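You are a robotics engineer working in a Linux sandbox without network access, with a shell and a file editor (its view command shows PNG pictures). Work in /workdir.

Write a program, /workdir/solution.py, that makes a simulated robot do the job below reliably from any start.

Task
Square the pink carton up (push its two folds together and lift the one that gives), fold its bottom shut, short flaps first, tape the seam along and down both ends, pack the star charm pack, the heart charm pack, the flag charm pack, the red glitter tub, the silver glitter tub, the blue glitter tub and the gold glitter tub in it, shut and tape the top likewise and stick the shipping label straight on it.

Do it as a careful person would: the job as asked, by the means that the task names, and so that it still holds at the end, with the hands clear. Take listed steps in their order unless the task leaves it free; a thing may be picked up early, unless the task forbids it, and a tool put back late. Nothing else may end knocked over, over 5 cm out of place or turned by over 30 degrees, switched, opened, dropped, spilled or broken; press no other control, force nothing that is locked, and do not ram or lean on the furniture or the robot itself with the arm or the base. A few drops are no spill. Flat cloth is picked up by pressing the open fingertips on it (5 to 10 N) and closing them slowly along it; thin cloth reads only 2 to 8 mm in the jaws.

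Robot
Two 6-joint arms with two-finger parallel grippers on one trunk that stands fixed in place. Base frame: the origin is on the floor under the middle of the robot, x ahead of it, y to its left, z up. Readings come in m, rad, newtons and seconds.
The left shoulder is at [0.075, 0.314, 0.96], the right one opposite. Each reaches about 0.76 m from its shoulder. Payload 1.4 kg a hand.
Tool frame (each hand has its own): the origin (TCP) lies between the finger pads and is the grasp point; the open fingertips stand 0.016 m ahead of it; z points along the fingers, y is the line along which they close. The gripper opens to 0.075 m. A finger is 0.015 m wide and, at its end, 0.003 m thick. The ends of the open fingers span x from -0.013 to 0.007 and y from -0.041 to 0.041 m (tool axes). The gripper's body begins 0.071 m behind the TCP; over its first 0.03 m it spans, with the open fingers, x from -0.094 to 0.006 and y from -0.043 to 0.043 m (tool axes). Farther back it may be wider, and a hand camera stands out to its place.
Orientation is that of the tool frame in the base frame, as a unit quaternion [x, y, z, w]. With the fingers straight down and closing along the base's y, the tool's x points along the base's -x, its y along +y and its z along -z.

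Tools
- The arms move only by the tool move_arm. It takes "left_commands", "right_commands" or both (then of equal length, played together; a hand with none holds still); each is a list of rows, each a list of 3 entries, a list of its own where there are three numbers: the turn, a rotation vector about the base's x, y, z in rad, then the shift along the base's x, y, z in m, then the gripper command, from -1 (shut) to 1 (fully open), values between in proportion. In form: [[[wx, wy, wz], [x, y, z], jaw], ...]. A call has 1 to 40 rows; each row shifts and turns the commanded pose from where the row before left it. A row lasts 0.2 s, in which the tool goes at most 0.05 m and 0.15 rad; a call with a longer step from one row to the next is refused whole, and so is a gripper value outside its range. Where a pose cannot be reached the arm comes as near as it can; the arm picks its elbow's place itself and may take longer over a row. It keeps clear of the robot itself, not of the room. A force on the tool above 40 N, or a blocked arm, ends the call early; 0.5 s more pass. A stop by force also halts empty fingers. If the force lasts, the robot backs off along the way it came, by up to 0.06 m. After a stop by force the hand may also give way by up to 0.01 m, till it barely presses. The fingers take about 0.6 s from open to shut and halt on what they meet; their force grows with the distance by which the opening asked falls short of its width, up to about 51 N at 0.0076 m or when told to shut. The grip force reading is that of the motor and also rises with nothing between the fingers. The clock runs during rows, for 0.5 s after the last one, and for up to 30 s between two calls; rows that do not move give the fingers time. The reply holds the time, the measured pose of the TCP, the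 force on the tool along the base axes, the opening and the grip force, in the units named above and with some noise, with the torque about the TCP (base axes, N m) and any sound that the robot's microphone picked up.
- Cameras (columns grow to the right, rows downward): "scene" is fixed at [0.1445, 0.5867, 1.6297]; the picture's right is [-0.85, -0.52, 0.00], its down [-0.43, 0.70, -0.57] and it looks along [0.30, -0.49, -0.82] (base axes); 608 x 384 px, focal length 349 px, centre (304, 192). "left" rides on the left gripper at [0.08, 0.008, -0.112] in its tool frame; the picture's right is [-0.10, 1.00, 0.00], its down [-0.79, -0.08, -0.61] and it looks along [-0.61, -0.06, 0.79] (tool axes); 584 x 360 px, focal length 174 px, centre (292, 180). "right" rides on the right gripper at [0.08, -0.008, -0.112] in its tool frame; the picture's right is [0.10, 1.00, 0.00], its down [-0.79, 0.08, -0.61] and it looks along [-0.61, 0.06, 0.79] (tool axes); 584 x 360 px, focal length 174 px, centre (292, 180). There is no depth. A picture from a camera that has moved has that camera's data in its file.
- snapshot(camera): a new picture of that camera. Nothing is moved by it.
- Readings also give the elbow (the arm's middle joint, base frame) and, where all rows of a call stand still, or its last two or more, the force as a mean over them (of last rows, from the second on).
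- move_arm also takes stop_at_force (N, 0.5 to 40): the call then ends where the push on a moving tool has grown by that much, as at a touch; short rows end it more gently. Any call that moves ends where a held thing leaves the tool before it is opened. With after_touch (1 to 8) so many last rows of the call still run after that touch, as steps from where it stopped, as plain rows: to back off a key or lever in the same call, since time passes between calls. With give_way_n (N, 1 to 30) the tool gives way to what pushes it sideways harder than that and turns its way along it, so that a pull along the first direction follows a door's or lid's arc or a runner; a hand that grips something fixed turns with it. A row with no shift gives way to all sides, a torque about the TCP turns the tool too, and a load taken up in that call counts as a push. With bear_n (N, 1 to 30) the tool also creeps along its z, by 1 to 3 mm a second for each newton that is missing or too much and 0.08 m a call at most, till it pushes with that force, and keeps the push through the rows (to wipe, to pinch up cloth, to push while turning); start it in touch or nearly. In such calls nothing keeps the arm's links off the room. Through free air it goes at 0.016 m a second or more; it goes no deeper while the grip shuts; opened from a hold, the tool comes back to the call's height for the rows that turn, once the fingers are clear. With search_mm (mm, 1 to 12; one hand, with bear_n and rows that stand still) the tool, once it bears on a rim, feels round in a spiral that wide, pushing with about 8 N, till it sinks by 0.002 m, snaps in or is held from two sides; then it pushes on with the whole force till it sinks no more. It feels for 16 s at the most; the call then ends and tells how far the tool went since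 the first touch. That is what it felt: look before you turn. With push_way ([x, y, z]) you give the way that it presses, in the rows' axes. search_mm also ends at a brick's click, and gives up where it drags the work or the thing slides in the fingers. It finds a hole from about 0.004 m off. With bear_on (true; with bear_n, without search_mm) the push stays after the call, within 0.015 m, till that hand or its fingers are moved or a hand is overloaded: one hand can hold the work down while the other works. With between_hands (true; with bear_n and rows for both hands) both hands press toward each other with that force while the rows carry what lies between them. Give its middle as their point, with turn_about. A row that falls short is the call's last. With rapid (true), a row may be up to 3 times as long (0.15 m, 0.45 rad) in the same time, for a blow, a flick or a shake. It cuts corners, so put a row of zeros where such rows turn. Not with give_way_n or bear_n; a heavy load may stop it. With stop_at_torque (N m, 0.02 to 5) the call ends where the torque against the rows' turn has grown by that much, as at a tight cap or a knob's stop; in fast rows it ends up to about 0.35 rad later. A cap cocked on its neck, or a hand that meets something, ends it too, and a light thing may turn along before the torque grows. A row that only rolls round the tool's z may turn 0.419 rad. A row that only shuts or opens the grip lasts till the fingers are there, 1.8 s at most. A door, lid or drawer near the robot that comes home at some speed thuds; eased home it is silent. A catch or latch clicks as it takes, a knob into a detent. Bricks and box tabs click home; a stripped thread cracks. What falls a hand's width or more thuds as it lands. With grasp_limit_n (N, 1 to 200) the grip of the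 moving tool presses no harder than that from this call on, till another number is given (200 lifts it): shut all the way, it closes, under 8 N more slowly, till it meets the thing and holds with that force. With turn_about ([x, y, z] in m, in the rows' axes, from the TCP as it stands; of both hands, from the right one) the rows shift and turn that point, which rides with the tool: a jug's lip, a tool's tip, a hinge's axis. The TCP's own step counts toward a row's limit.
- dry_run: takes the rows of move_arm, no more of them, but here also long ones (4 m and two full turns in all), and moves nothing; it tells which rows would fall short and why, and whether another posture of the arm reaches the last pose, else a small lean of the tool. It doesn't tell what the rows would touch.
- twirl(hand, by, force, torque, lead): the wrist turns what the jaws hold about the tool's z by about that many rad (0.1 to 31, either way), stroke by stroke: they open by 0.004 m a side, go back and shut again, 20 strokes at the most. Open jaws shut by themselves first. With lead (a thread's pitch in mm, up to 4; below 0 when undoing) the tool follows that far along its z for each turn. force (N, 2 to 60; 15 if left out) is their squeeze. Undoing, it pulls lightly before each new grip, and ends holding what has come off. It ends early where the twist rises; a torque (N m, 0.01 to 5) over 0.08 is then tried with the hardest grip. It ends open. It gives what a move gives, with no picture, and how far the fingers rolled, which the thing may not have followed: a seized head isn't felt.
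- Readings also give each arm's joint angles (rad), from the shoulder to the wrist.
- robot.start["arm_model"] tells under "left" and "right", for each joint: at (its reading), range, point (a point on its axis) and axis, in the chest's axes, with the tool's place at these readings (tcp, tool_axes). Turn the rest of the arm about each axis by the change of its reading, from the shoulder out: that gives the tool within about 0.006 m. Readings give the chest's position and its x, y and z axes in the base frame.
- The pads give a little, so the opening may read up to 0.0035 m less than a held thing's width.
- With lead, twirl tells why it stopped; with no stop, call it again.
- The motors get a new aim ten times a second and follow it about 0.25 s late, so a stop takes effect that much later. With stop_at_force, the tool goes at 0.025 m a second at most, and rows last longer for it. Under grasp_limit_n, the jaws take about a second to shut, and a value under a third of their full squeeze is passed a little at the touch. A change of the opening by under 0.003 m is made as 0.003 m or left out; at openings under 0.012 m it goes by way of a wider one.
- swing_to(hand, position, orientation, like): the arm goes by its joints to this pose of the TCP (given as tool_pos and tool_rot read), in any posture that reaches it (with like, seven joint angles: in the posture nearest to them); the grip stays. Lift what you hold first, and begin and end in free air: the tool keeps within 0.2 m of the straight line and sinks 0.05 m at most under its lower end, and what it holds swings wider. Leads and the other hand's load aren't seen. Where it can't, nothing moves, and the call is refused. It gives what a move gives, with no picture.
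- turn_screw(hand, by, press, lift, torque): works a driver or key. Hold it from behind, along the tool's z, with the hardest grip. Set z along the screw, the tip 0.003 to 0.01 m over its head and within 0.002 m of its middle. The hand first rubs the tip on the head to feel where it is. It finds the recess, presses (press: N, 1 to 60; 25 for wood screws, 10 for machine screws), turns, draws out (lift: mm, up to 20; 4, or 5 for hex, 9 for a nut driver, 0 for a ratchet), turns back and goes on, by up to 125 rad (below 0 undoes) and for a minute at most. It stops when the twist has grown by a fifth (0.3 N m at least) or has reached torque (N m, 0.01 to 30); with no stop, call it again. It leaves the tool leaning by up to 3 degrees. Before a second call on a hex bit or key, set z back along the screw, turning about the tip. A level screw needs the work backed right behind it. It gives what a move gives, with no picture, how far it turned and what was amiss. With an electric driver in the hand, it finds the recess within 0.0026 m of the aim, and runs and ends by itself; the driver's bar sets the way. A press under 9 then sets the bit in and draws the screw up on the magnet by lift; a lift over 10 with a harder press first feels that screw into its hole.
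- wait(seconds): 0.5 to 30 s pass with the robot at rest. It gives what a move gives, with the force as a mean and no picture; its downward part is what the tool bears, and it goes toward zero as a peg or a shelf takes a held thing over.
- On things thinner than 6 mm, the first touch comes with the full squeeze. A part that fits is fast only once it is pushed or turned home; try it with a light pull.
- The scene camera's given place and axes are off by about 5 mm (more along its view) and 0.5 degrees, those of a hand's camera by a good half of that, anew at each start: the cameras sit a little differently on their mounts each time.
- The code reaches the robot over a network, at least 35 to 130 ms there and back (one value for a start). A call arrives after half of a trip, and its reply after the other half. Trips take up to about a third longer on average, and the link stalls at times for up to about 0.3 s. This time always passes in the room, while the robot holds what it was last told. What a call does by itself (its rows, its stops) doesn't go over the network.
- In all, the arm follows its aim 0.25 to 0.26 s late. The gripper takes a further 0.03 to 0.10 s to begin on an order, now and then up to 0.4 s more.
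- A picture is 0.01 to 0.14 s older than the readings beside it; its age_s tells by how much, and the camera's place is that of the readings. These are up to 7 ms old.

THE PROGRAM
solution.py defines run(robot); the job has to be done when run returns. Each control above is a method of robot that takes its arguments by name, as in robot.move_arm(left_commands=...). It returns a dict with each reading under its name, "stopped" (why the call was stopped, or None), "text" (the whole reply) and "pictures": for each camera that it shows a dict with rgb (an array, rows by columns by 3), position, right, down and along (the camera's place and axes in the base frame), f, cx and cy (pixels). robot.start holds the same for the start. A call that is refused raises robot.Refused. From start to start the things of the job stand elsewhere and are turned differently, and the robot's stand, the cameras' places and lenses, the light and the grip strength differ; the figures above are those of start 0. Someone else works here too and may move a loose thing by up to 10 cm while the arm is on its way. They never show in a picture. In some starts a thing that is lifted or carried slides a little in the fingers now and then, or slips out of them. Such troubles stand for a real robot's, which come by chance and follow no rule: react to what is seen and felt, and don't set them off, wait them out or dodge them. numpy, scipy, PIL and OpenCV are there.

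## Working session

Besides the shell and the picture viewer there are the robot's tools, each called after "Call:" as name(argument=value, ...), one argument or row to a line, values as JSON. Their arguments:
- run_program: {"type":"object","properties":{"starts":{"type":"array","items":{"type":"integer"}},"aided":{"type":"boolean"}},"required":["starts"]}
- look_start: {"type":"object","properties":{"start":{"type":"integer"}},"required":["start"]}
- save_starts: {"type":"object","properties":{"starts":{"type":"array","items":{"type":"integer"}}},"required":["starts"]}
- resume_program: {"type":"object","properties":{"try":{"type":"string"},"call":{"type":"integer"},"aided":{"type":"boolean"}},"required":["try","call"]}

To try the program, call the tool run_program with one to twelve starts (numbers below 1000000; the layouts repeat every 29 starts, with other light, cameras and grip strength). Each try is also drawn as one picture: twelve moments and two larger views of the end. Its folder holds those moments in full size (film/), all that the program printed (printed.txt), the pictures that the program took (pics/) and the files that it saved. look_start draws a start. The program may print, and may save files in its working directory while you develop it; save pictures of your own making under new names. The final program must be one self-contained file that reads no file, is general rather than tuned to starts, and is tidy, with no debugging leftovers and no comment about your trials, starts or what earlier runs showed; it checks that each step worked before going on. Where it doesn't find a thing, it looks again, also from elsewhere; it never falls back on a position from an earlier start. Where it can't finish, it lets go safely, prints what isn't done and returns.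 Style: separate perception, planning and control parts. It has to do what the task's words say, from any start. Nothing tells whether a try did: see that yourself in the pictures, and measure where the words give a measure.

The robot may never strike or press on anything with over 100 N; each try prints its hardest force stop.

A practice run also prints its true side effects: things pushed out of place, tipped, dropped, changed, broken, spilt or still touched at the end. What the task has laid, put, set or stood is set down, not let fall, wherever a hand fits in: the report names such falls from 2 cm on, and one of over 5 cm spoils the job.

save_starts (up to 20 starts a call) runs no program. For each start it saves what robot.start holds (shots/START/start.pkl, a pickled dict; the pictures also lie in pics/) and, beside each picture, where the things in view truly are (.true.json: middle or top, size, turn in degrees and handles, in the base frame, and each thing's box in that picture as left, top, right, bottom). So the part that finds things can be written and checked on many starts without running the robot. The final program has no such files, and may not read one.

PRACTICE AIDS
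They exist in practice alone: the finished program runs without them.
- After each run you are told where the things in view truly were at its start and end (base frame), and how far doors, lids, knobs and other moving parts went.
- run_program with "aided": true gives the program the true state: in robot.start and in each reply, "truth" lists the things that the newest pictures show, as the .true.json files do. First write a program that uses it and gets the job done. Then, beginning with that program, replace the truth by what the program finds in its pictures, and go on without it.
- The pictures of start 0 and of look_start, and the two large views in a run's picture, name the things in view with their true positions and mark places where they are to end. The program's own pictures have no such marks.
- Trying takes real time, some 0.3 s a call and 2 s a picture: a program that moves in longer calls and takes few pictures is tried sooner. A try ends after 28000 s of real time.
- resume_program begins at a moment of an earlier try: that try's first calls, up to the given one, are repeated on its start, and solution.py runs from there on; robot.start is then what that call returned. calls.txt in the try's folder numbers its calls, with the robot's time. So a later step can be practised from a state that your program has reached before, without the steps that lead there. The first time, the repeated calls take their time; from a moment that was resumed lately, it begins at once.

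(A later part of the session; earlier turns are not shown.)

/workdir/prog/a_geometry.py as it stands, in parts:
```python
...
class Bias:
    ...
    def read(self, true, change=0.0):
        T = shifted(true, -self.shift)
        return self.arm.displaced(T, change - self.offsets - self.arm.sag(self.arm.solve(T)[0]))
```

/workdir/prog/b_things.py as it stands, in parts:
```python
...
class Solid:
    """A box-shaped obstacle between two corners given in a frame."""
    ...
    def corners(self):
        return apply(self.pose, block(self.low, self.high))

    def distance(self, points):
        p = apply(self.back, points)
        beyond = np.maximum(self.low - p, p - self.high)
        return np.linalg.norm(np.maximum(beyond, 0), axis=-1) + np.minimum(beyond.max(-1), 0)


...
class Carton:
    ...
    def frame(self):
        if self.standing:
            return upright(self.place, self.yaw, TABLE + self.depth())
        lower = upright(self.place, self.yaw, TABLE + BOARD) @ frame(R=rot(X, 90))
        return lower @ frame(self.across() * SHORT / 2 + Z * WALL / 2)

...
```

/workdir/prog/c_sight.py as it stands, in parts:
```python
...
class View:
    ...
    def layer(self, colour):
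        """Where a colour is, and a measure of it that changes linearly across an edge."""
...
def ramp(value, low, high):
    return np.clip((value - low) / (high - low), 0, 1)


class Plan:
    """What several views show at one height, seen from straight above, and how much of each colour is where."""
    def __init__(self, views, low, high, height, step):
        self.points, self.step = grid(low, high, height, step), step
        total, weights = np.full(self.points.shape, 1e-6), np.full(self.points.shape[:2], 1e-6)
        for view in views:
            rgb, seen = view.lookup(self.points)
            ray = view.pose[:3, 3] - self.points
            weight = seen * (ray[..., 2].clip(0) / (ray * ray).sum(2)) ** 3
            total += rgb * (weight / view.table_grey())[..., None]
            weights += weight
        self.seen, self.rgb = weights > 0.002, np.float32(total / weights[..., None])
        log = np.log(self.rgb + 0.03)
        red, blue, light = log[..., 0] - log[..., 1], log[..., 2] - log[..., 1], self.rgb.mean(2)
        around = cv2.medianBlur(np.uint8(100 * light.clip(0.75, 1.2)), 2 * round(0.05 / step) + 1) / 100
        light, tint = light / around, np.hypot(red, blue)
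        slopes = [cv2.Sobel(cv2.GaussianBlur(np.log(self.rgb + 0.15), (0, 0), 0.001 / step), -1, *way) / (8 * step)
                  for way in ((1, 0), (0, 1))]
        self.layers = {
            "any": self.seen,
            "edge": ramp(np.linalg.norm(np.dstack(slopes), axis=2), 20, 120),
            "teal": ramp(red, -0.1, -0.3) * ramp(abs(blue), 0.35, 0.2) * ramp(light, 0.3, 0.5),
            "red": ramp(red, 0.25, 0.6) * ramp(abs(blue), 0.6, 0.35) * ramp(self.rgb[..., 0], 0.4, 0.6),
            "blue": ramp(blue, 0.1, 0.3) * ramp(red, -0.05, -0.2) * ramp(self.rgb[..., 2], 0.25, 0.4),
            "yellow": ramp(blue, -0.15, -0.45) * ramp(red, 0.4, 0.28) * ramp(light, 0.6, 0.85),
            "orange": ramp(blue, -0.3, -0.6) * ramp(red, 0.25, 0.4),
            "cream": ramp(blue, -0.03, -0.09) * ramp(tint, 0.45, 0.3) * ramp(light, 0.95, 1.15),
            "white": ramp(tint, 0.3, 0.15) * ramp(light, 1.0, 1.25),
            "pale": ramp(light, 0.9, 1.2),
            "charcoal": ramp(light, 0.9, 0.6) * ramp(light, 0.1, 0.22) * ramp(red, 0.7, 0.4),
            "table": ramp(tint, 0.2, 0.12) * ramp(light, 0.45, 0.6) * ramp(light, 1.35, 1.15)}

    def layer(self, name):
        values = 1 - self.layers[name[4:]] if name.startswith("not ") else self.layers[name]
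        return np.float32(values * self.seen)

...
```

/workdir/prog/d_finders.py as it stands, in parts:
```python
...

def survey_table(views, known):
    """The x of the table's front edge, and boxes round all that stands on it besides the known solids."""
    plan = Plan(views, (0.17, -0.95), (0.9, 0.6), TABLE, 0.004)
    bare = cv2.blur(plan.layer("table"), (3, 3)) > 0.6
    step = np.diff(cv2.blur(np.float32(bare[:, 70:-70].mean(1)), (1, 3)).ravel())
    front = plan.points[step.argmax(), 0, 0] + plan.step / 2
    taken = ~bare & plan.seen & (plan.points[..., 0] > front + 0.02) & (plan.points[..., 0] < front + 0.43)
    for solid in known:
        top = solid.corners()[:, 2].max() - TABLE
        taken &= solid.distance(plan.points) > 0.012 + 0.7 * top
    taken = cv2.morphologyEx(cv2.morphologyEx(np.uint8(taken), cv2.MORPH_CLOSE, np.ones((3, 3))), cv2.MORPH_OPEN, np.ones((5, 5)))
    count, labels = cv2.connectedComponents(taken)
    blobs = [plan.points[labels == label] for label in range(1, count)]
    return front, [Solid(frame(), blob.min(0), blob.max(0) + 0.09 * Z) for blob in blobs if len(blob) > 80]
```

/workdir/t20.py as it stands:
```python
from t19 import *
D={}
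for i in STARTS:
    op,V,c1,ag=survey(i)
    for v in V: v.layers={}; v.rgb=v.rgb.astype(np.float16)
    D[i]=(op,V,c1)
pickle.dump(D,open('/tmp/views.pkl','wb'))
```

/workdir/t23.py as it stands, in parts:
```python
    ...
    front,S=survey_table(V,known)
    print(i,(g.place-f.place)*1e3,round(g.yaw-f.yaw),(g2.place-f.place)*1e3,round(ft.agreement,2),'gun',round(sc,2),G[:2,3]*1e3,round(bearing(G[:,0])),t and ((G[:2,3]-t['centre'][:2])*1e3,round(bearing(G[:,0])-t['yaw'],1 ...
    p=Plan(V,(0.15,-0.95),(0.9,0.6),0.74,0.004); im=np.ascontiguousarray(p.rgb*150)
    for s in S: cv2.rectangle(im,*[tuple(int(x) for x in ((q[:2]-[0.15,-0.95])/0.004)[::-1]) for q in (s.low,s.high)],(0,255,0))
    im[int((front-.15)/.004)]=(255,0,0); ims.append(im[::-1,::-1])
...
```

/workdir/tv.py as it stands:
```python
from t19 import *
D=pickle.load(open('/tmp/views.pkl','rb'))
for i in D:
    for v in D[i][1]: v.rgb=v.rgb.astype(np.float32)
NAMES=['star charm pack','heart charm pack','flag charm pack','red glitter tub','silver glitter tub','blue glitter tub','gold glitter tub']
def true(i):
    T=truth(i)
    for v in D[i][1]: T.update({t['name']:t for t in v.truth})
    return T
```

View /workdir/v/a.png

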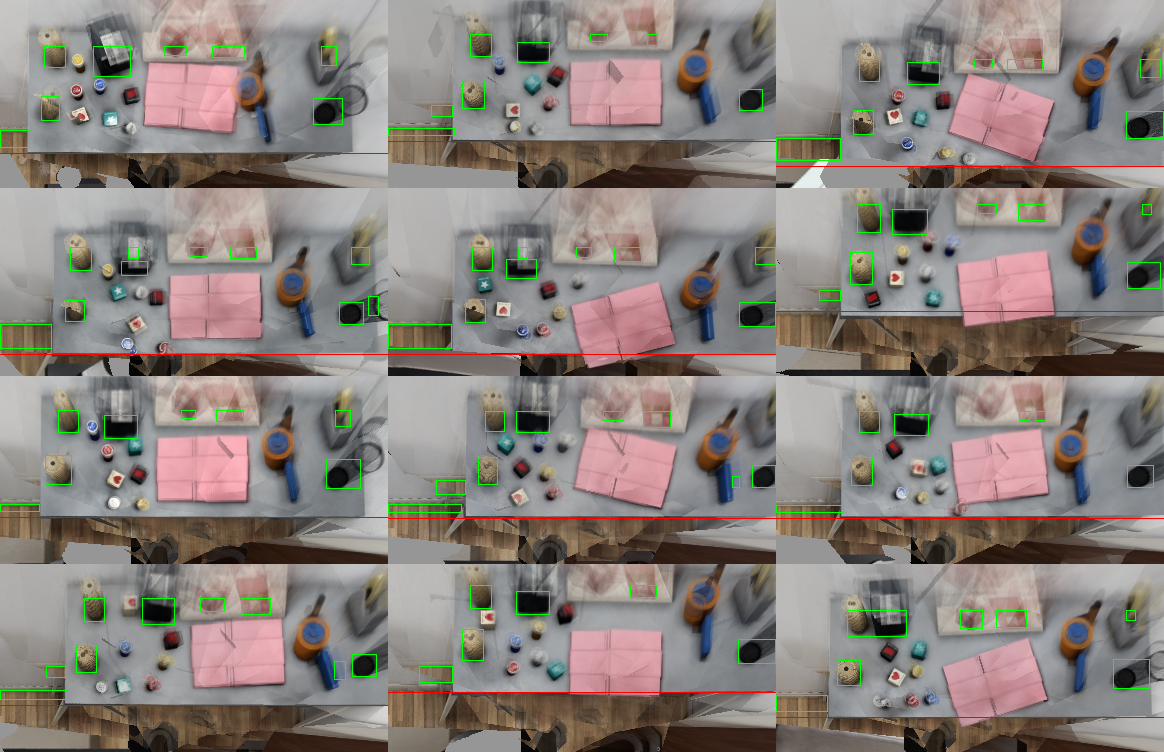

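```bash
cd /workdir; python3 - <<'E'
s=open('/workdir/prog/d_finders.py').read()
a=s.index("def survey_table")
s=s[:a]+'''def survey_table(views, known):
    """The x of the table's front edge, and boxes round all that stands on it besides the known solids."""
    plan = Plan(views, (0.17, -0.95), (0.9, 0.6), TABLE, 0.004)
    wood = plan.layer("wood")[:, 70:-70].mean(1)
    front = plan.points[np.flatnonzero(wood[:80] > 0.5 * wood.max()).max(), 0, 0] + plan.step
    taken = (cv2.blur(plan.layer("not table"), (3, 3)) > 0.4) & (abs(plan.points[..., 0] - front - 0.225) < 0.205)
    for solid in known:
        taken &= solid.distance(plan.points) > 0.012 + 1.1 * (solid.corners()[:, 2].max() - TABLE)
    taken = cv2.morphologyEx(np.uint8(taken), cv2.MORPH_CLOSE, np.ones((3, 3)))
    count, labels = cv2.connectedComponents(cv2.morphologyEx(taken, cv2.MORPH_OPEN, np.ones((5, 5))))
    solids = []
    for blob in (plan.points[labels == label] for label in range(1, count)):
        low, size = blob.min(0), np.ptp(blob, axis=0)
        if size[1] > 0.3 and low[0] > front + 0.3:
            solids.append(Solid(frame(low, rot(Y, 18)), (0, 0, 0), (0.1, size[1], 0.31)))
        elif len(blob) > 80:
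            solids.append(Solid(frame(low), (0, 0, 0), size + 0.09 * Z))
    return front, solids
'''
open('/workdir/prog/d_finders.py','w').write(s)
s=open('/workdir/prog/c_sight.py').read()
s=s.replace('''"table": ramp(tint, 0.2, 0.12) * ramp(light, 0.45, 0.6) * ramp(light, 1.35, 1.15)}''','''"wood": ramp(red - blue, 0.25, 0.45) * ramp(blue, -0.1, -0.2),
            "table": ramp(tint, 0.22, 0.14) * ramp(red - blue, 0.09, 0.04) * ramp(light, 0.45, 0.6)}''').replace('''            "any": self.seen,\n''','')
open('/workdir/prog/c_sight.py','w').write(s)
s=open('t23.py').read()
s=s.replace("for s in S: cv2.rectangle(im,*[tuple(int(x) for x in ((q[:2]-[0.15,-0.95])/0.004)[::-1]) for q in (s.low,s.high)],(0,255,0))","print('    ',[(s.corners().min(0)[:2].round(2).tolist(),s.corners().max(0)[:2].round(2).tolist()) for s in S if s.high[2]>0.2],len(S))")
s=s.replace("print(i,(g.place","print(i,'front %.3f'%front,end=''); (i,(g.place")
open('t23.py','w').write(s)
E
python3 t23.py
cat src/exp.py
```

```text
0 front 0.286     [([0.65, -0.39], [0.84, 0.03])] 7
1 front 0.334     [([0.7, -0.54], [0.89, -0.12])] 7
4 front 0.234     [([0.61, -0.52], [0.8, -0.11])] 7
6 front 0.238     [([0.6, -0.49], [0.79, -0.07])] 8
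7 front 0.214     [([0.59, -0.48], [0.78, -0.06])] 7
8 front 0.374     [([0.75, -0.55], [0.94, -0.12])] 6
10 front 0.334     [([0.7, -0.44], [0.89, -0.02])] 8
14 front 0.334     [([0.68, -0.6], [0.87, -0.18])] 7
19 front 0.334     [([0.7, -0.51], [0.89, -0.12])] 6
20 front 0.334     [([0.68, -0.55], [0.87, -0.12])] 7
24 front 0.374     [([0.75, -0.51], [0.94, -0.12])] 6
28 front 0.286     [([0.62, -0.48], [0.81, -0.05])] 6
from dev import *
def flat_frame(g):
    ins=g.truth['pink carton inside']; yaw=(ins['yaw']+90)
    return frame(ins['top'][:2]+[TABLE],rot(Z,yaw*D))@frame([0.045,0,0])
def square(g,xl=-0.02,top=145):
    C=flat_frame(g); ey=C[:3,1]; W=0.05
    L=lambda y,z: C@tip([xl,y,z],at=(0.007,-0.003),yaw=15,pitch=20,roll=-38)
    def R(y,z,roll=35,yaw=12,pitch=25): return C@tip([xl,y,z],at=(-0.008,-W/2),yaw=yaw,pitch=pitch,roll=roll)
    g.move(left=g.sweep('left',L(0.122,0.07))+[-1],right=g.sweep('right',R(-0.274,0.09))+[jaw_for(W)]); g.look('right'); g.log('above')
    g.move(left=[L(0.12,0.02),L(0.12,-0.008)],right=[R(-0.274,0.025),R(-0.274,-0.003)],speed=0.1,hold=1); g.log('down')
    dl=(g.pose('left')-L(0.12,0.0037))[:3,3]; dr=(g.pose('right')-R(-0.274,0.008))[:3,3]; print(dl,dr)
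    Lp=shifted(L(0.12,0.0037),dl)
    g.move(left=(Lp,-8*Z),right=[shifted(R(-0.25,0.008),Z*dr[2])],speed=0.05)
    g.move(left=(Lp,-8*Z-8*ey),right=(shifted(R(-0.25,0.008),Z*dr[2]),8*ey),speed=0.05,hold=1); g.log('touch')
    Lp=g.pose('left'); Rp=g.pose('right'); fold=apply(inv(C)@Rp,[-0.008,-W/2,0.016])[1:]; print('fold',fold)
    hinge=fold+0.152*vec(np.cos(2*D),-np.sin(2*D))
    def at(a):
        c=hinge+0.152*vec(-np.cos(a*D),np.sin(a*D)); k=np.clip((a-25)/50,0,1)
        roll=np.interp(a,[20,60,90,145],[35,45,45,20]); r=roll*D
        z=vec(np.sin(r),-np.cos(r)); y=vec(np.cos(r),np.sin(r))
        depth=k*W/2/np.tan(max(a,90)/2*D); side=np.interp(a,[60,90],[0,W/2])
        p=c+depth*z-side*y
        diag=unit(hinge+[0.22,0]-c); F=np.interp(a,[12,30,60,100,110],[20,10,4,4,6])
        d=vec(0,*diag) if a<=100 else unit(vec(0,0.3,-1))
        return R(*p,roll=roll,yaw=12*(1-k),pitch=25-10*k),C[:3,:3]@d*F
    g.move(left=(Lp,-10*Z-20*ey),right=at(2),speed=0.05); g.log('push')
    for seg in ((7,12),(20,30),(45,60),(75,90),(100,)):
        g.move(left=[(Lp,-8*Z-ey*np.dot(at(a)[1],ey)) for a in seg],right=[at(a) for a in seg],speed=0.1); g.log('a%d'%seg[-1])
    g.look('scene')
    g.move(right=at(108)); g.log('a108')
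    g.move(left=[shifted(Lp,ey*0.012+0.012*Z),shifted(Lp,ey*0.09+0.08*Z)]); g.log('free'); g.look('left')
    for seg in ((120,130),(top,)):
        g.move(right=[at(a) for a in seg],speed=0.1); g.log('a%d'%seg[-1])
    g.look('scene')
    g.move(right=[at(120),at(100)[0],shifted(at(90)[0],0.03*Z-0.03*ey)],speed=0.15); g.log('rel')
    g.wait(2); g.look('left'); g.log('rest'); g.tell()
def tube_frame(g):
    ins=g.truth['pink carton inside']; yaw=(ins['yaw']+90)
    return frame(ins['top'][:2]+[TABLE],rot(Z,yaw*D))@frame([0.045,0,0])
def stand_up(g,place,phi=0,be=50,al=15):
    C=tube_frame(g); top=g.truth['pink carton back wall']['centre']; y=apply(inv(C),top)[1]
    H=C@frame([-0.052,y,0.155])                      # hinge of the upper flap
    HT=frame([-0.055,0,0],axes(rot(Z,al*D)@X,y=-Z))              # tool in the flap's frame
    F=H@frame(R=rot(Y,be*D)); T=F@HT
    edge=apply(H,[-0.075,0,0]); z=T[:3,2]; n=-T[:3,1]
    T0=frame(edge+0.012*z+0.022*n,T[:3,:3])
    g.move(right=g.sweep('right',shifted(T0,-0.06*z))+[1]); g.look('right'); g.log('pre')
    g.move(right=[T0],speed=0.1); g.log('in')
    g.move(right=[(shifted(T,0.008*z),0.0)],speed=0.05); g.move(right=-1,hold=3); g.log('grip'); print(g.width('right')); g.look('scene')
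    T=g.aim('right'); F=T@inv(HT)
    B=frame([*place,TABLE],rot(Z,phi*D))
    E=lambda t,dy,dz: B@frame([0,-0.0765+dy,0.181+dz],rot(Z,-90*D)@rot(Y,t*D))@HT
    g.move(right=[shifted(T,0.1*Z)],speed=0.12); g.log('up'); g.wait(1); g.look('right'); g.log('up')
    M=blend(shifted(T,0.1*Z),E(100,0.02,0.06),0.5)
    g.move(right=[shifted(M,0.02*Z),E(105,0.03,0.05)],turn=0.5); g.log('turned'); g.wait(1); g.look('scene'); g.look('right'); g.log('turned')
    g.move(right=[E(105,0.0,0.004),E(90,0,0.003)],speed=0.04,hold=1); g.look('scene'); g.log('set')
    g.move(right=[0.0,shifted(E(90,0,0.003),0.04*Z)],hold=2); g.look('scene'); g.log('let go'); g.tell()
    g.memo['B']=B
def flap(p,n,a,s=0,t=0,out=0):
    """point on a flap with hinge middle p and outward normal n; returns point, along-flap, outer normal"""
    u=np.cos(a*D)*Z-np.sin(a*D)*n; w=np.cos(a*D)*n+np.sin(a*D)*Z
    return p+s*u+out*w+t*np.cross(Z,n),u,w
def walls(g):
    c={k:np.array(g.truth[f'pink carton {k} wall' if k!='front' else 'pink carton']['centre']) for k in ('front','back','left','right')}
    ex=unit((c['left']-c['right'])*[1,1,0]); ey=unit((c['front']-c['back'])*[1,1,0])
    return dict(far=(c['left']+0.047*Z,np.cross(ey,Z)),near=(c['right']+0.047*Z,-np.cross(ey,Z)),left=(c['front']+0.051*Z,np.cross(Z,ex)),right=(c['back']+0.051*Z,-np.cross(Z,ex)))
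def hold_flap(g,hand,p,n,a=-25,al=25,t=0):
    def P(a0,s,out=0):
        q,u,w=flap(p,n,a,s,t); e=np.cross(Z,n); e=e*np.sign(e[0])
        z=-u*np.cos(al*D)+e*np.sin(al*D)
        return frame(flap(p,n,a0,s,t,out)[0],axes(z,y=w*SIDE[hand]))
    g.move(**{hand:g.sweep(hand,shifted(P(0,0.12),0.02*n))+[0.6]}); g.move(**{hand:[P(0,0.055)]},speed=0.1)
    g.move(**{hand:[(P(a,0.055),-0.5),-1]},speed=0.05,hold=3); g.log('held'); print(g.width(hand))
def stand_up2(g,place,phi=-90,be=50):
    C=tube_frame(g); top=g.truth['pink carton back wall']['centre']; y=apply(inv(C),top)[1]
    H=C@frame([-0.052,y,0.155]); HT=frame([-0.055,0,0],axes(X,y=-Z))
    R=(H@frame(R=rot(Y,be*D))@HT)[:3,:3]; z=R[:,2]; n=-R[:,1]
    edge=apply(H,[-0.075,0,0]); T0=frame(edge+0.018*z+0.02*n,R)
    g.move(right=g.sweep('right',shifted(T0,-0.06*z))+[1]); g.move(right=[T0],speed=0.1); g.log('in')
    T1=frame(edge+0.02*z+0.05*Z+0.012*X,R)
    g.move(right=[(blend(T0,T1,0.5),0.0),(T1,-1)],speed=0.04,hold=3); g.look('scene'); g.log('grip'); print(g.width('right'))
    B=frame([*place,TABLE],rot(Z,phi*D))
    E=lambda t,dy,dz: B@frame([0,-0.0765+dy,0.181+dz],rot(Z,-90*D)@rot(Y,t*D))@HT
    U=shifted(T1,0.1*Z); F=E(107,0.03,0.055)
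    M=tool((U[:3,3]+F[:3,3])/2+[-0.03,0,0.04],pitch=30,roll=-10)
    g.move(right=[U],speed=0.12); g.move(right=[M]); g.look('scene'); g.log('mid'); g.move(right=[F]); g.look('scene'); g.log('turned')
    g.move(right=[E(105,0.0,0.008),E(90,0,0.007)],speed=0.04,hold=1); g.log('set')
    g.move(right=[0.2,shifted(E(90,0,0.007),0.05*Z)],hold=1); g.look('scene'); g.log('let go')
def press(p,n,a,s,t,R,out=0.0):
    q,u,w=flap(p,n,a,s,t,0.004+out)
    low=min(w@R@vec(x,y,0) for x in (-0.008,0.007) for y in (-0.003,0.003))
    return frame(q-low*w,R)@frame([0,0,-0.016])
def leaning(n,lean,side):
    e=np.cross(Z,n); e=e*np.sign(e[0])
    return axes(-Z-n*np.tan(lean*D)+e*np.tan(side*D),x=n)
def fold_pair(g,WL,WR,top,s=0.052,side=(25,15),t=(0.02,0.01)):
    P={}
    for h,(p,n),sd,tt in zip(HANDS,(WL,WR),side,t):
        R=leaning(n,30,sd); tt*=np.sign(np.cross(Z,n)[0])
        P[h]=lambda a,s=s,out=0,p=p,n=n,R=R,tt=tt: press(p,n,a,s,tt,R,out)
    g.move(**{h:[-1]+g.sweep(h,P[h](0,0.11,0.035)) for h in HANDS}); g.move(**{h:P[h](0,s,0.02) for h in HANDS},speed=0.15); g.look('right'); g.look('left'); g.log('ready')
    a0=0
    for a1 in (45,90,top):
        if a1>a0: g.move(**{h:[P[h](a) for a in np.linspace(a0,a1,4)] for h in HANDS},speed=0.06); g.look('scene'); g.log(f'at{a1}')
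        a0=a1
    return P
```

```bash
cd /workdir; cat src/exp2.py; cat src/exp4.py; sed -n 1,200p src/kin.py | grep -n "def tip\|def tool" -A9; grep -n "def tip" -A8 src/dev.py src/ctl.py
```

```text
from dev import *
LONG,SHORT=0.2237,0.1517
class Box:
    def __init__(s,c,yaw,shear=0,rim=0.917): s.c,s.yaw,s.shear,s.rim=np.array(c[:2],float),yaw,shear,rim
    def but(s,**k): return Box(**{**dict(c=s.c,yaw=s.yaw,shear=s.shear,rim=s.rim),**k})
    def frame(s): return frame([*s.c,s.rim],rot(Z,s.yaw*D))
    def flap(s,side,a=0):
        ex=rot(Z,s.yaw*D)@X; ey=rot(Z,(s.yaw+s.shear)*D)@Y; c=vec(*s.c,s.rim)
        p,n={'left':(c+ey*SHORT/2,np.cross(Z,ex)),'right':(c-ey*SHORT/2,-np.cross(Z,ex)),'far':(c+ex*LONG/2-0.004*Z,np.cross(ey,Z)),'near':(c-ex*LONG/2-0.004*Z,-np.cross(ey,Z))}[side]
        return frame(p,axes(Z,y=n)@rot(X,a*D))
def box_solids(b,top=0.078,flare=0.03):
    F=b.frame(); return [TABLE_TOP,Solid(F,(-LONG/2,-SHORT/2-flare,-0.18),(LONG/2,SHORT/2+flare,top))]
def true_box(g):
    T=g.truth; f=T['pink carton']; yaw=wrap(f['yaw'],180)
    a=[T[k]['now'] for k in ('pink carton right wall','pink carton left wall') if k in T]
    seen={t['name']:t for t in g.now.get('truth') or []}
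    a=[t['now'] for k,t in seen.items() if k.endswith(('right wall','left wall'))]+[180-t['now'] for k,t in seen.items() if k.endswith('back wall')] or a
    sh=a[0]-90; ey=rot(Z,(yaw+sh)*D)@Y
    return Box(np.array(f['centre'])-ey*SHORT/2,yaw,sh,f['centre'][2]+0.051)
def grip_pose(F,hand,s=0.055,t=0,al=25):
    e=F[:3,0]*np.sign(F[0,0]); z=-F[:3,2]*np.cos(al*D)+e*np.sin(al*D)
    return frame(F[:3,3]+s*F[:3,2]+t*e,axes(z,y=F[:3,1]*SIDE[hand]))
CORNERS=np.array([[x,y,0.016] for x in (-0.008,0.007) for y in (-0.003,0.003)]+[[0.007,0,-0.05],[-0.05,0,-0.029]])
def press(F,R,s,t,out=0.0):
    """closed fingertip on the outer face of a flap"""
    w=F[:3,1]; low=min(w@R@(c-TIP) for c in CORNERS[:4])
    return frame(F[:3,3]+s*F[:3,2]+t*F[:3,0]*np.sign(F[1,0])+(0.002+out-low)*w,R)@frame(-TIP)
def stroke(g,b,side,a0,a1,t,pitch,roll,s=0.058,F=4):
    R=tool([0,0,0],yaw=b.yaw,pitch=pitch,roll=roll)[:3,:3]
    P=lambda a,s=s,out=0: press(b.flap(side,a),R,s,t,out)
    A=P(a0,s,0.025)
    g.move(right=[(frame([*g.aim('right')[:2,3],max(g.aim('right')[2,3],b.rim+0.1)],g.aim('right')[:3,:3]),-1),frame([*A[:2,3],b.rim+0.1],R),A],speed=0.2)
    an=np.linspace(a0,a1,7); f=lambda a: -b.flap(side,a)[:3,1]*F*np.clip((a-a0+10)/40,0,1)
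    L=g.aim('left')
    for seg in (an[:4],an[4:]):
        g.move(right=[(P(a),f(a)) for a in seg],left=[(L,-f(a)*[1,1,0]) for a in seg],speed=0.06); g.look('scene'); g.log(f'{side}{seg[-1]:.0f}')
    g.move(right=[P(a,s,0.004) for a in np.linspace(a1,max(a1-70,20),3)]+[P(max(a1-70,20),s+0.01,0.02)],left=[L],speed=0.12); g.look('right'); g.log('back')
def ramp_pose(b,side,a,R,ell,t=0,out=0,width=0.075):
    F=b.flap(side,a); u,w=F[:3,2],F[:3,1]; n=b.flap(side)[:3,1]; e=F[:3,0]*np.sign(F[0,0])
    E=F[:3,3]+width*u+0.002*w+t*e
    r=R@vec(-np.sin(43*D),0,-np.cos(43*D))
    if r@w<0: r=r/np.linalg.norm(r-(r@e)*e); c=E-ell*r
    else: c=E-ell*u
    c=c+max(0,-0.015*(R[:,0]@w))*w+out*w
    return frame(c,R)@frame([0.008,0,-0.016])
def ramp_fold(g,b,side,top,pitch=14,t=0.01,a0=0,hand='right',lean=20):
    n=b.flap(side)[:3,1]; e=np.cross(n,Z); e*=np.sign(e[0])
    R=lambda a: axes(-Z+e*np.tan(pitch*D)+n*np.tan(np.interp(a,[80,115],[lean,0])*D),x=n-0.25*e*(n[1]>0))
    P=lambda a,out=0: ramp_pose(b,side,a,R(a),np.interp(a,[0,63,90,140],[0.010,0.012,0.008,0.006]),t,out)
    A=shifted(P(a0),0.012*Z+0.004*n)
    g.move(**{hand:[-1]+g.sweep(hand,shifted(A,0.015*Z))+[A]}); g.log('ready',[hand]); g.correct(hand)
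    an=[a for a in (15,30,45,60,70,80,90,100,110,120,128) if a0<=a<top]+[top]
    for a in an:
        g.track(**{hand:[P(a)]})
        if a in (60,80,100,120,top): g.look('left'); g.log(f'{side}{a:.0f}',[hand])
    g.relax(); g.move(**{hand:[P(top-25,0.002),P(top-55,0.006),shifted(P(top-55,0.006),0.06*Z)]},speed=0.12); g.look('left'); g.log('back',[hand])
def box_near(g,yaw):
    b=true_box(g); f=g.truth['pink carton']; b.yaw=wrap(f['yaw']+180-yaw,360)+yaw
    b.c=(np.array(f['centre'])-rot(Z,(b.yaw+b.shear)*D)@Y*SHORT/2)[:2]; return b
def press2(F,R,s,t,out=0.0):
    w=F[:3,1]; low=min(w@R@(c-TIP) for c in CORNERS[:4]); e=F[:3,0]*np.sign(F[0,0])
    return frame(F[:3,3]+s*F[:3,2]+t*e+(0.002+out-low)*w,R)@frame(-TIP)
def overbend(g,b,start,top=140,lean=(33,25),side=(28,12),t=(0.025,0.01),s=0.062):
    P={}
    for h,name,l,sd,tt in zip(HANDS,('near','far'),lean,side,t):
        n=b.flap(name)[:3,1]; e=np.cross(n,Z); e*=np.sign(e[0]); R=axes(-Z-n*np.tan(l*D)+e*np.tan(sd*D),x=n-0.3*e*(h=='left'))
        P[h]=lambda a,out=0,name=name,R=R,tt=tt: press2(b.flap(name,a),R,s,tt,out)
    g.move(**{h:[-1]+g.sweep(h,shifted(P[h](a0,0.015),0.025*Z))+[P[h](a0,0.012)] for h,a0 in zip(HANDS,start)}); g.log('ready')
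    for h in HANDS: g.correct(h)
    for a in [a for a in (45,60,75,90,105,120,132) if min(start)<a<top]+[top]:
        g.track(**{h:[P[h](max(a,a0+5))] for h,a0 in zip(HANDS,start)})
        if a in (60,90,120,top): g.look('scene'); g.log(f'at{a}')
    g.relax(); g.move(**{h:[P[h](top-25,0.002),P[h](top-60,0.006),P[h](top-90,0.02)] for h in HANDS},speed=0.12); g.look('left'); g.look('right'); g.look('scene'); g.log('back')
def turn_box(g,b,goal,a=-18):
    G=lambda x,s=0.055: grip_pose(x.flap('right',a),'right',s=s,al=12)
    g.solids=box_solids(b); g.move(left=g.way('left',eye([0.42,-0.15,0.88],0.46,yaw=-60,pitch=55)))
    g.move(right=g.way('right',G(b,0.12))+[0.3]); g.log('above',['right']); g.move(right=G(b),speed=0.1); g.move(right=-1,hold=3); g.log('grip',['right'])
    mid=lambda k: b.but(c=b.c+k*(goal.c-b.c),yaw=b.yaw+k*(goal.yaw-b.yaw),rim=b.rim+0.002)
    g.move(right=[G(mid(k)) for k in (0,.25,.5,.75,1)],turn=0.45,speed=0.1); g.correct('right'); g.move(right=G(goal),hold=1); g.log('turned',['right']); g.relax()
    g.move(right=[0.3,G(goal,0.1)]); g.look('left'); g.log('free',['right'])
def shut_long(g,b,tl=-0.04,tr=0.04):
    R={'left':tool([0,0,0],yaw=b.yaw-55,pitch=40)[:3,:3],'right':tool([0,0,0],yaw=b.yaw,pitch=18,roll=28)[:3,:3]}
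    P=lambda h,a,out=0,s=0.06: press2(b.flap(h,a),R[h],s,tl if h=='left' else tr,out)
    a0={'left':0,'right':-18}
    g.solids=box_solids(b); g.move(**{h:[-1]+g.way(h,P(h,a0[h],0.03,0.1))+[P(h,a0[h],0.012)] for h in HANDS}); g.log('ready')
    for h in HANDS: g.correct(h)
    for a in (0,20,40,55,70,82,91):
        g.track(**{h:[P(h,a)] for h in HANDS})
        if a in (20,55,82,91): g.look('scene'); g.log(f'at{a}')
    g.look('left'); g.look('right')
    H=b.frame()@tip([tl,0,0.002],at=(0.003,0),yaw=-55,pitch=40)
    g.move(left=(shifted(H,0.003*Z),jaw_for(0.066)),hold=2); g.move(left=(H,-5*Z)); g.log('hold')
    g.relax('right'); g.move(right=[P('right',90,0.05)]); g.look('left'); g.look('right'); g.look('scene'); g.log('alone')
    g.memo['b']=b
def inner(b,h,y=-0.028,lean=22):
    return b.frame()@frame([0,y,h],axes(vec(0,np.sin(lean*D),-np.cos(lean*D)),x=-Y))@frame(-TIP)
def spread(g,b,w=0.066):
    g.solids=box_solids(b)
    A=inner(b,0.085,0.0,15); A=frame(A[:3,3],rot(Y,-10*D)@A[:3,:3])
    g.move(right=[0.2]+g.way('right',A)); g.move(right=[inner(b,0.035),inner(b,0.0)],speed=0.1); g.correct('right'); g.log('in',['right'])
    g.move(right=[(inner(b,0),jaw_for(w))],hold=1); g.move(right=[(inner(b,-0.02),-12*Z),(inner(b,-0.046),-10*Z)],speed=0.04,hold=1); g.look('left'); g.log('down',['right']); print(g.width('right'))
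def flap_push(b,side,a,s=0.06,k=0.017): return -b.flap(side,a)[:3,1]*k*(0.4*a+4.2)/s
def long_left(g,b,top=55,t=-0.02):
    R=tool([0,0,0],yaw=b.yaw-60,pitch=48)[:3,:3]
    P=lambda a,out=0,s=0.06: press2(b.flap('left',a),R,s,t,out)
    g.move(left=[-1]+g.way('left',P(0,0.03,0.08))+[P(0,0.012)]); g.correct('left')
    H=g.aim('right')
    for a in (5,15,25,35,45,top):
        f=flap_push(b,'left',a); g.track(left=[(P(a),f)],right=[(H,-10*Z-f*[1,1,0])]); g.hands['right'].trim*=0.6; g.look('scene'); g.log(f'left{a}')
    g.relax(); g.move(left=P(25),right=(H,-10*Z)); g.look('right'); g.log('eased')
    g.move(right=[0.0,0.0,0.0,inner(b,0.03,lean=20),inner(b,0.09,-0.03,20)]); g.look('left'); g.look('right'); g.log('out')
def shut_long(g,b,t=-0.02):
    R={'left':tool([0,0,0],yaw=b.yaw-60,pitch=42)[:3,:3],'right':tool([0,0,0],yaw=b.yaw,pitch=15,roll=35)[:3,:3]}
    P=lambda h,a,out=0,s=0.056: press2(b.flap(h,a),R[h],s,t,out)
    g.solids=box_solids(b); g.move(right=[-1]+g.way('right',P('right',-11,0.03,0.1))+[P('right',-11,0.012)],left=[-1]+g.way('left',P('left',28,0.04,0.08))+[P('left',28,0.012)]); g.log('ready')
    for h in HANDS: g.correct(h)
    for l,r in ((30,-5),(40,12),(48,30),(56,48),(66,65),(78,78),(90,90)):
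        g.track(left=[(P('left',l),flap_push(b,'left',l)*min(1,(l-25)/25))],right=[(P('right',r),flap_push(b,'right',r))]); g.look('scene'); g.log(f'at{r}')
    g.look('left'); g.look('right')
    g.memo['b']=b
def gp(b,side,a,s=0.05,al=45,t=0.085,back=0):
    F=b.flap(side,a); e=b.frame()[:3,0]; z=-F[:3,2]*np.cos(al*D)+e*np.sin(al*D)
    return frame(F[:3,3]+s*F[:3,2]-t*e-back*z,axes(z,x=-e))
def steer(g,b,goal):
    mid=lambda k: b.but(c=b.c+k*(goal.c-b.c),yaw=b.yaw+k*(goal.yaw-b.yaw))
    g.relax('right'); g.move(right=[inner(mid(k),-0.032) for k in (0,.25,.5,.75,1)],turn=0.4,speed=0.07); g.correct('right'); g.move(right=inner(goal,-0.044),speed=0.05,hold=1); g.look('left'); g.log('steer',['right'])
def grip_fold(g,b,h,top,a0=0):
    g.solids=box_solids(b)
    g.move(**{h:[0.2]+g.way(h,gp(b,h,a0,back=0.075))}); g.correct(h); g.move(**{h:gp(b,h,a0)},speed=0.1); g.correct(h); g.move(**{h:[gp(b,h,a0),-1]},hold=3); g.log('grip'); print(g.width(h))
    for a in (15,30,45,top):
        g.track(**{h:[gp(b,h,a)]}); g.look('scene'); g.log(f'fold{a}')
    g.relax(h); r=0.6*(top-7); g.move(**{h:[gp(b,h,r),-0.3,-0.3,gp(b,h,r,back=0.075)]},speed=0.12); g.look(h); g.log('let go')
def let_flaps(g,b):
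    g.relax(); g.move(right=[0.0,0.0,0.0,inner(b,0.03,-0.035,lean=20),inner(b,0.09,-0.045,20)]); g.look('left'); g.look('right'); g.log('out')
def watch(g): g.move(left=g.way('left',eye([0.42,-0.15,0.88],0.40,yaw=-60,pitch=50)))
def known(g,b): return b if 'fake' in os.getcwd() else box_near(g,b.yaw)
def carry(g,h,b,goal,a,lift=0.012):
    mid=lambda k,l: b.but(c=b.c+k*(goal.c-b.c),yaw=b.yaw+k*(goal.yaw-b.yaw),rim=b.rim+l)
    g.relax(h); g.move(**{h:[gp(mid(k,lift),h,a) for k in (0,.33,.67,1)]},turn=0.5,speed=0.1); g.correct(h); g.move(**{h:gp(goal,h,a)},speed=0.05,hold=1); g.look('scene'); g.log('carried')
def unhand(g,h,b,a):
    g.relax(h); g.move(**{h:[gp(b,h,a),-0.3,-0.3,gp(b,h,a,back=0.075)]},speed=0.12); g.look(h); g.log('let go')
def PR(b): return {'left':tool([0,0,0],yaw=b.yaw-55,pitch=36)[:3,:3],'right':tool([0,0,0],yaw=b.yaw,pitch=15,roll=35)[:3,:3]}
def press_down(g,b,h,a0,t=-0.03,s=0.058):
    P=lambda a,out=0,s=s: press2(b.flap(h,a),PR(b)[h],s,t,out)
    g.solids=box_solids(b); g.move(**{h:[-1]+g.way(h,P(a0,0.05,0.07))+[P(a0,0.012,s+0.006)]}); g.correct(h)
    for a in (a0+12,60,75,90):
        g.track(**{h:[(P(a,0,s+0.006*(90-a)/50),-Z*min(1,(a-a0)/30)*0.017*(0.4*a+4.2)/s)]}); g.look('scene'); g.log(f'press{a:.0f}')
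from exp3 import *
def gun_back(g,G=None):
    G=g.memo['G'] if G is None else G; T=G@g.memo['GT']; h=g.hands['right']
    g.relax(); g.move(right=g.way('right',shifted(T,0.08*Z),gun_load(g))); g.correct('right')
    g.move(right=shifted(T,0.012*Z),speed=0.1); h.weight=1.5; g.move(right=T,speed=0.04,hold=1); h.weight=0; g.relax(); g.log('gun down',['right'])
    g.move(right=[T,0.6],hold=1); g.move(right=shifted(T,0.09*Z)); g.look('right'); g.tell('gun')
def pinch_R(yaw):
    return {'left':tool([0,0,0],yaw=yaw-62,pitch=48)[:3,:3],'right':tool([0,0,0],yaw=yaw+62,pitch=48)[:3,:3]}
def tip_on(p,n,R):
    low=min(CORNERS[:4],key=lambda c:n@R@c); return frame(p-R@low,R)
def tumble(g,E,height,inset=0.025,F=6):
    """E: frame at the middle of the near bottom edge, x into the box"""
    yaw=np.arctan2(E[1,0],E[0,0])/D; R=pinch_R(yaw); ey=E[:3,1]; H=height-inset; L=np.hypot(H,inset); a0=np.arctan2(inset,H)
    def at(x,z,out=0,f=0,down=0): return {h:(tip_on(apply(E,[x,SIDE[h]*(SHORT/2+0.002+out),z]),SIDE[h]*ey,R[h]),-SIDE[h]*ey*f-down*Z) for h in HANDS}
    g.relax(); g.move(**{h:[-1]+g.way(h,at(inset,H+0.03,0.04)[h][0])+[at(inset,H,0.012)[h]] for h in HANDS}); [g.correct(h) for h in HANDS]; g.log('ready')
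    g.move(**at(inset,H,0.004),speed=0.05); [g.correct(h) for h in HANDS]
    g.move(**at(inset,H,0,F),speed=0.02,hold=1); g.look('scene'); g.log('pinch')
    for a,slide in ((10,0),(20,0),(32,0),(45,0.01),(60,0.035),(75,0.07),(88,0.10)):
        s=at(slide+L*np.sin(a0-a*D),L*np.cos(a0-a*D),0,F,1.0); g.move(**s,speed=0.05); g.look('scene'); g.log(f'a{a}'); g.tell('inside')
    g.move(**at(0.1-H,inset,0.02),speed=0.05); g.move(**at(0.1-H,inset+0.08,0.06)); g.look('scene'); g.log('free')
def pinch_lift(g,b,F=14):
    B=frame([*b.c,TABLE],rot(Z,b.yaw*D)); ey=B[:3,1]; R=pinch_R(b.yaw)
    def at(x,z,out=0,f=0): return {h:(tip_on(apply(B,[x,SIDE[h]*(SHORT/2+0.002+out),z]),SIDE[h]*ey,R[h]),-SIDE[h]*ey*f) for h in HANDS}
    x,z=-0.08,0.125
    g.relax(); g.move(**at(x,z,0.015)); [g.correct(h) for h in HANDS]; g.log('ready')
    g.move(**at(x,z,0,F),speed=0.02,hold=1); g.look('scene'); g.log('pinch')
    for dz in (0.02,0.05,0.08,0.11,0.14):
        g.move(**at(x,z+dz,0,F),speed=0.05); g.look('scene'); g.log(f'up{dz}'); g.tell('inside')
    for dx,zz in ((0.01,0.225),(0.02,0.21),(0.03,0.195)):
        g.move(**at(x+dx,zz,0,F),speed=0.04); g.look('scene'); g.log(f'dn{zz}'); g.tell('inside')
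    g.move(**at(x+0.03,0.195,0.03),speed=0.05); g.look('scene'); g.log('free')
src/dev.py:78:def tip(p,at=(0,0),**k):
src/dev.py-79-    return tool(p,**k)@frame([-at[0],-at[1],-0.016])
src/dev.py-80-def eye(at,d,hand='left',**k):
src/dev.py-81-    T=tool([0,0,0],**k); s=SIDE[hand]
src/dev.py-82-    return shifted(T,np.asarray(at)-apply(T,vec(0.08,0.008*s,-0.112)+d*vec(-np.sin(15*D),0,np.cos(15*D))))
src/dev.py-83-def pad():
src/dev.py-84-    pickle.dump(TRACE,open('trace.pkl','wb'))
src/dev.py-85-    print(' '*2600+'.')
src/dev.py-86-ROLLER=vec(.1435,-.0525,0)
```

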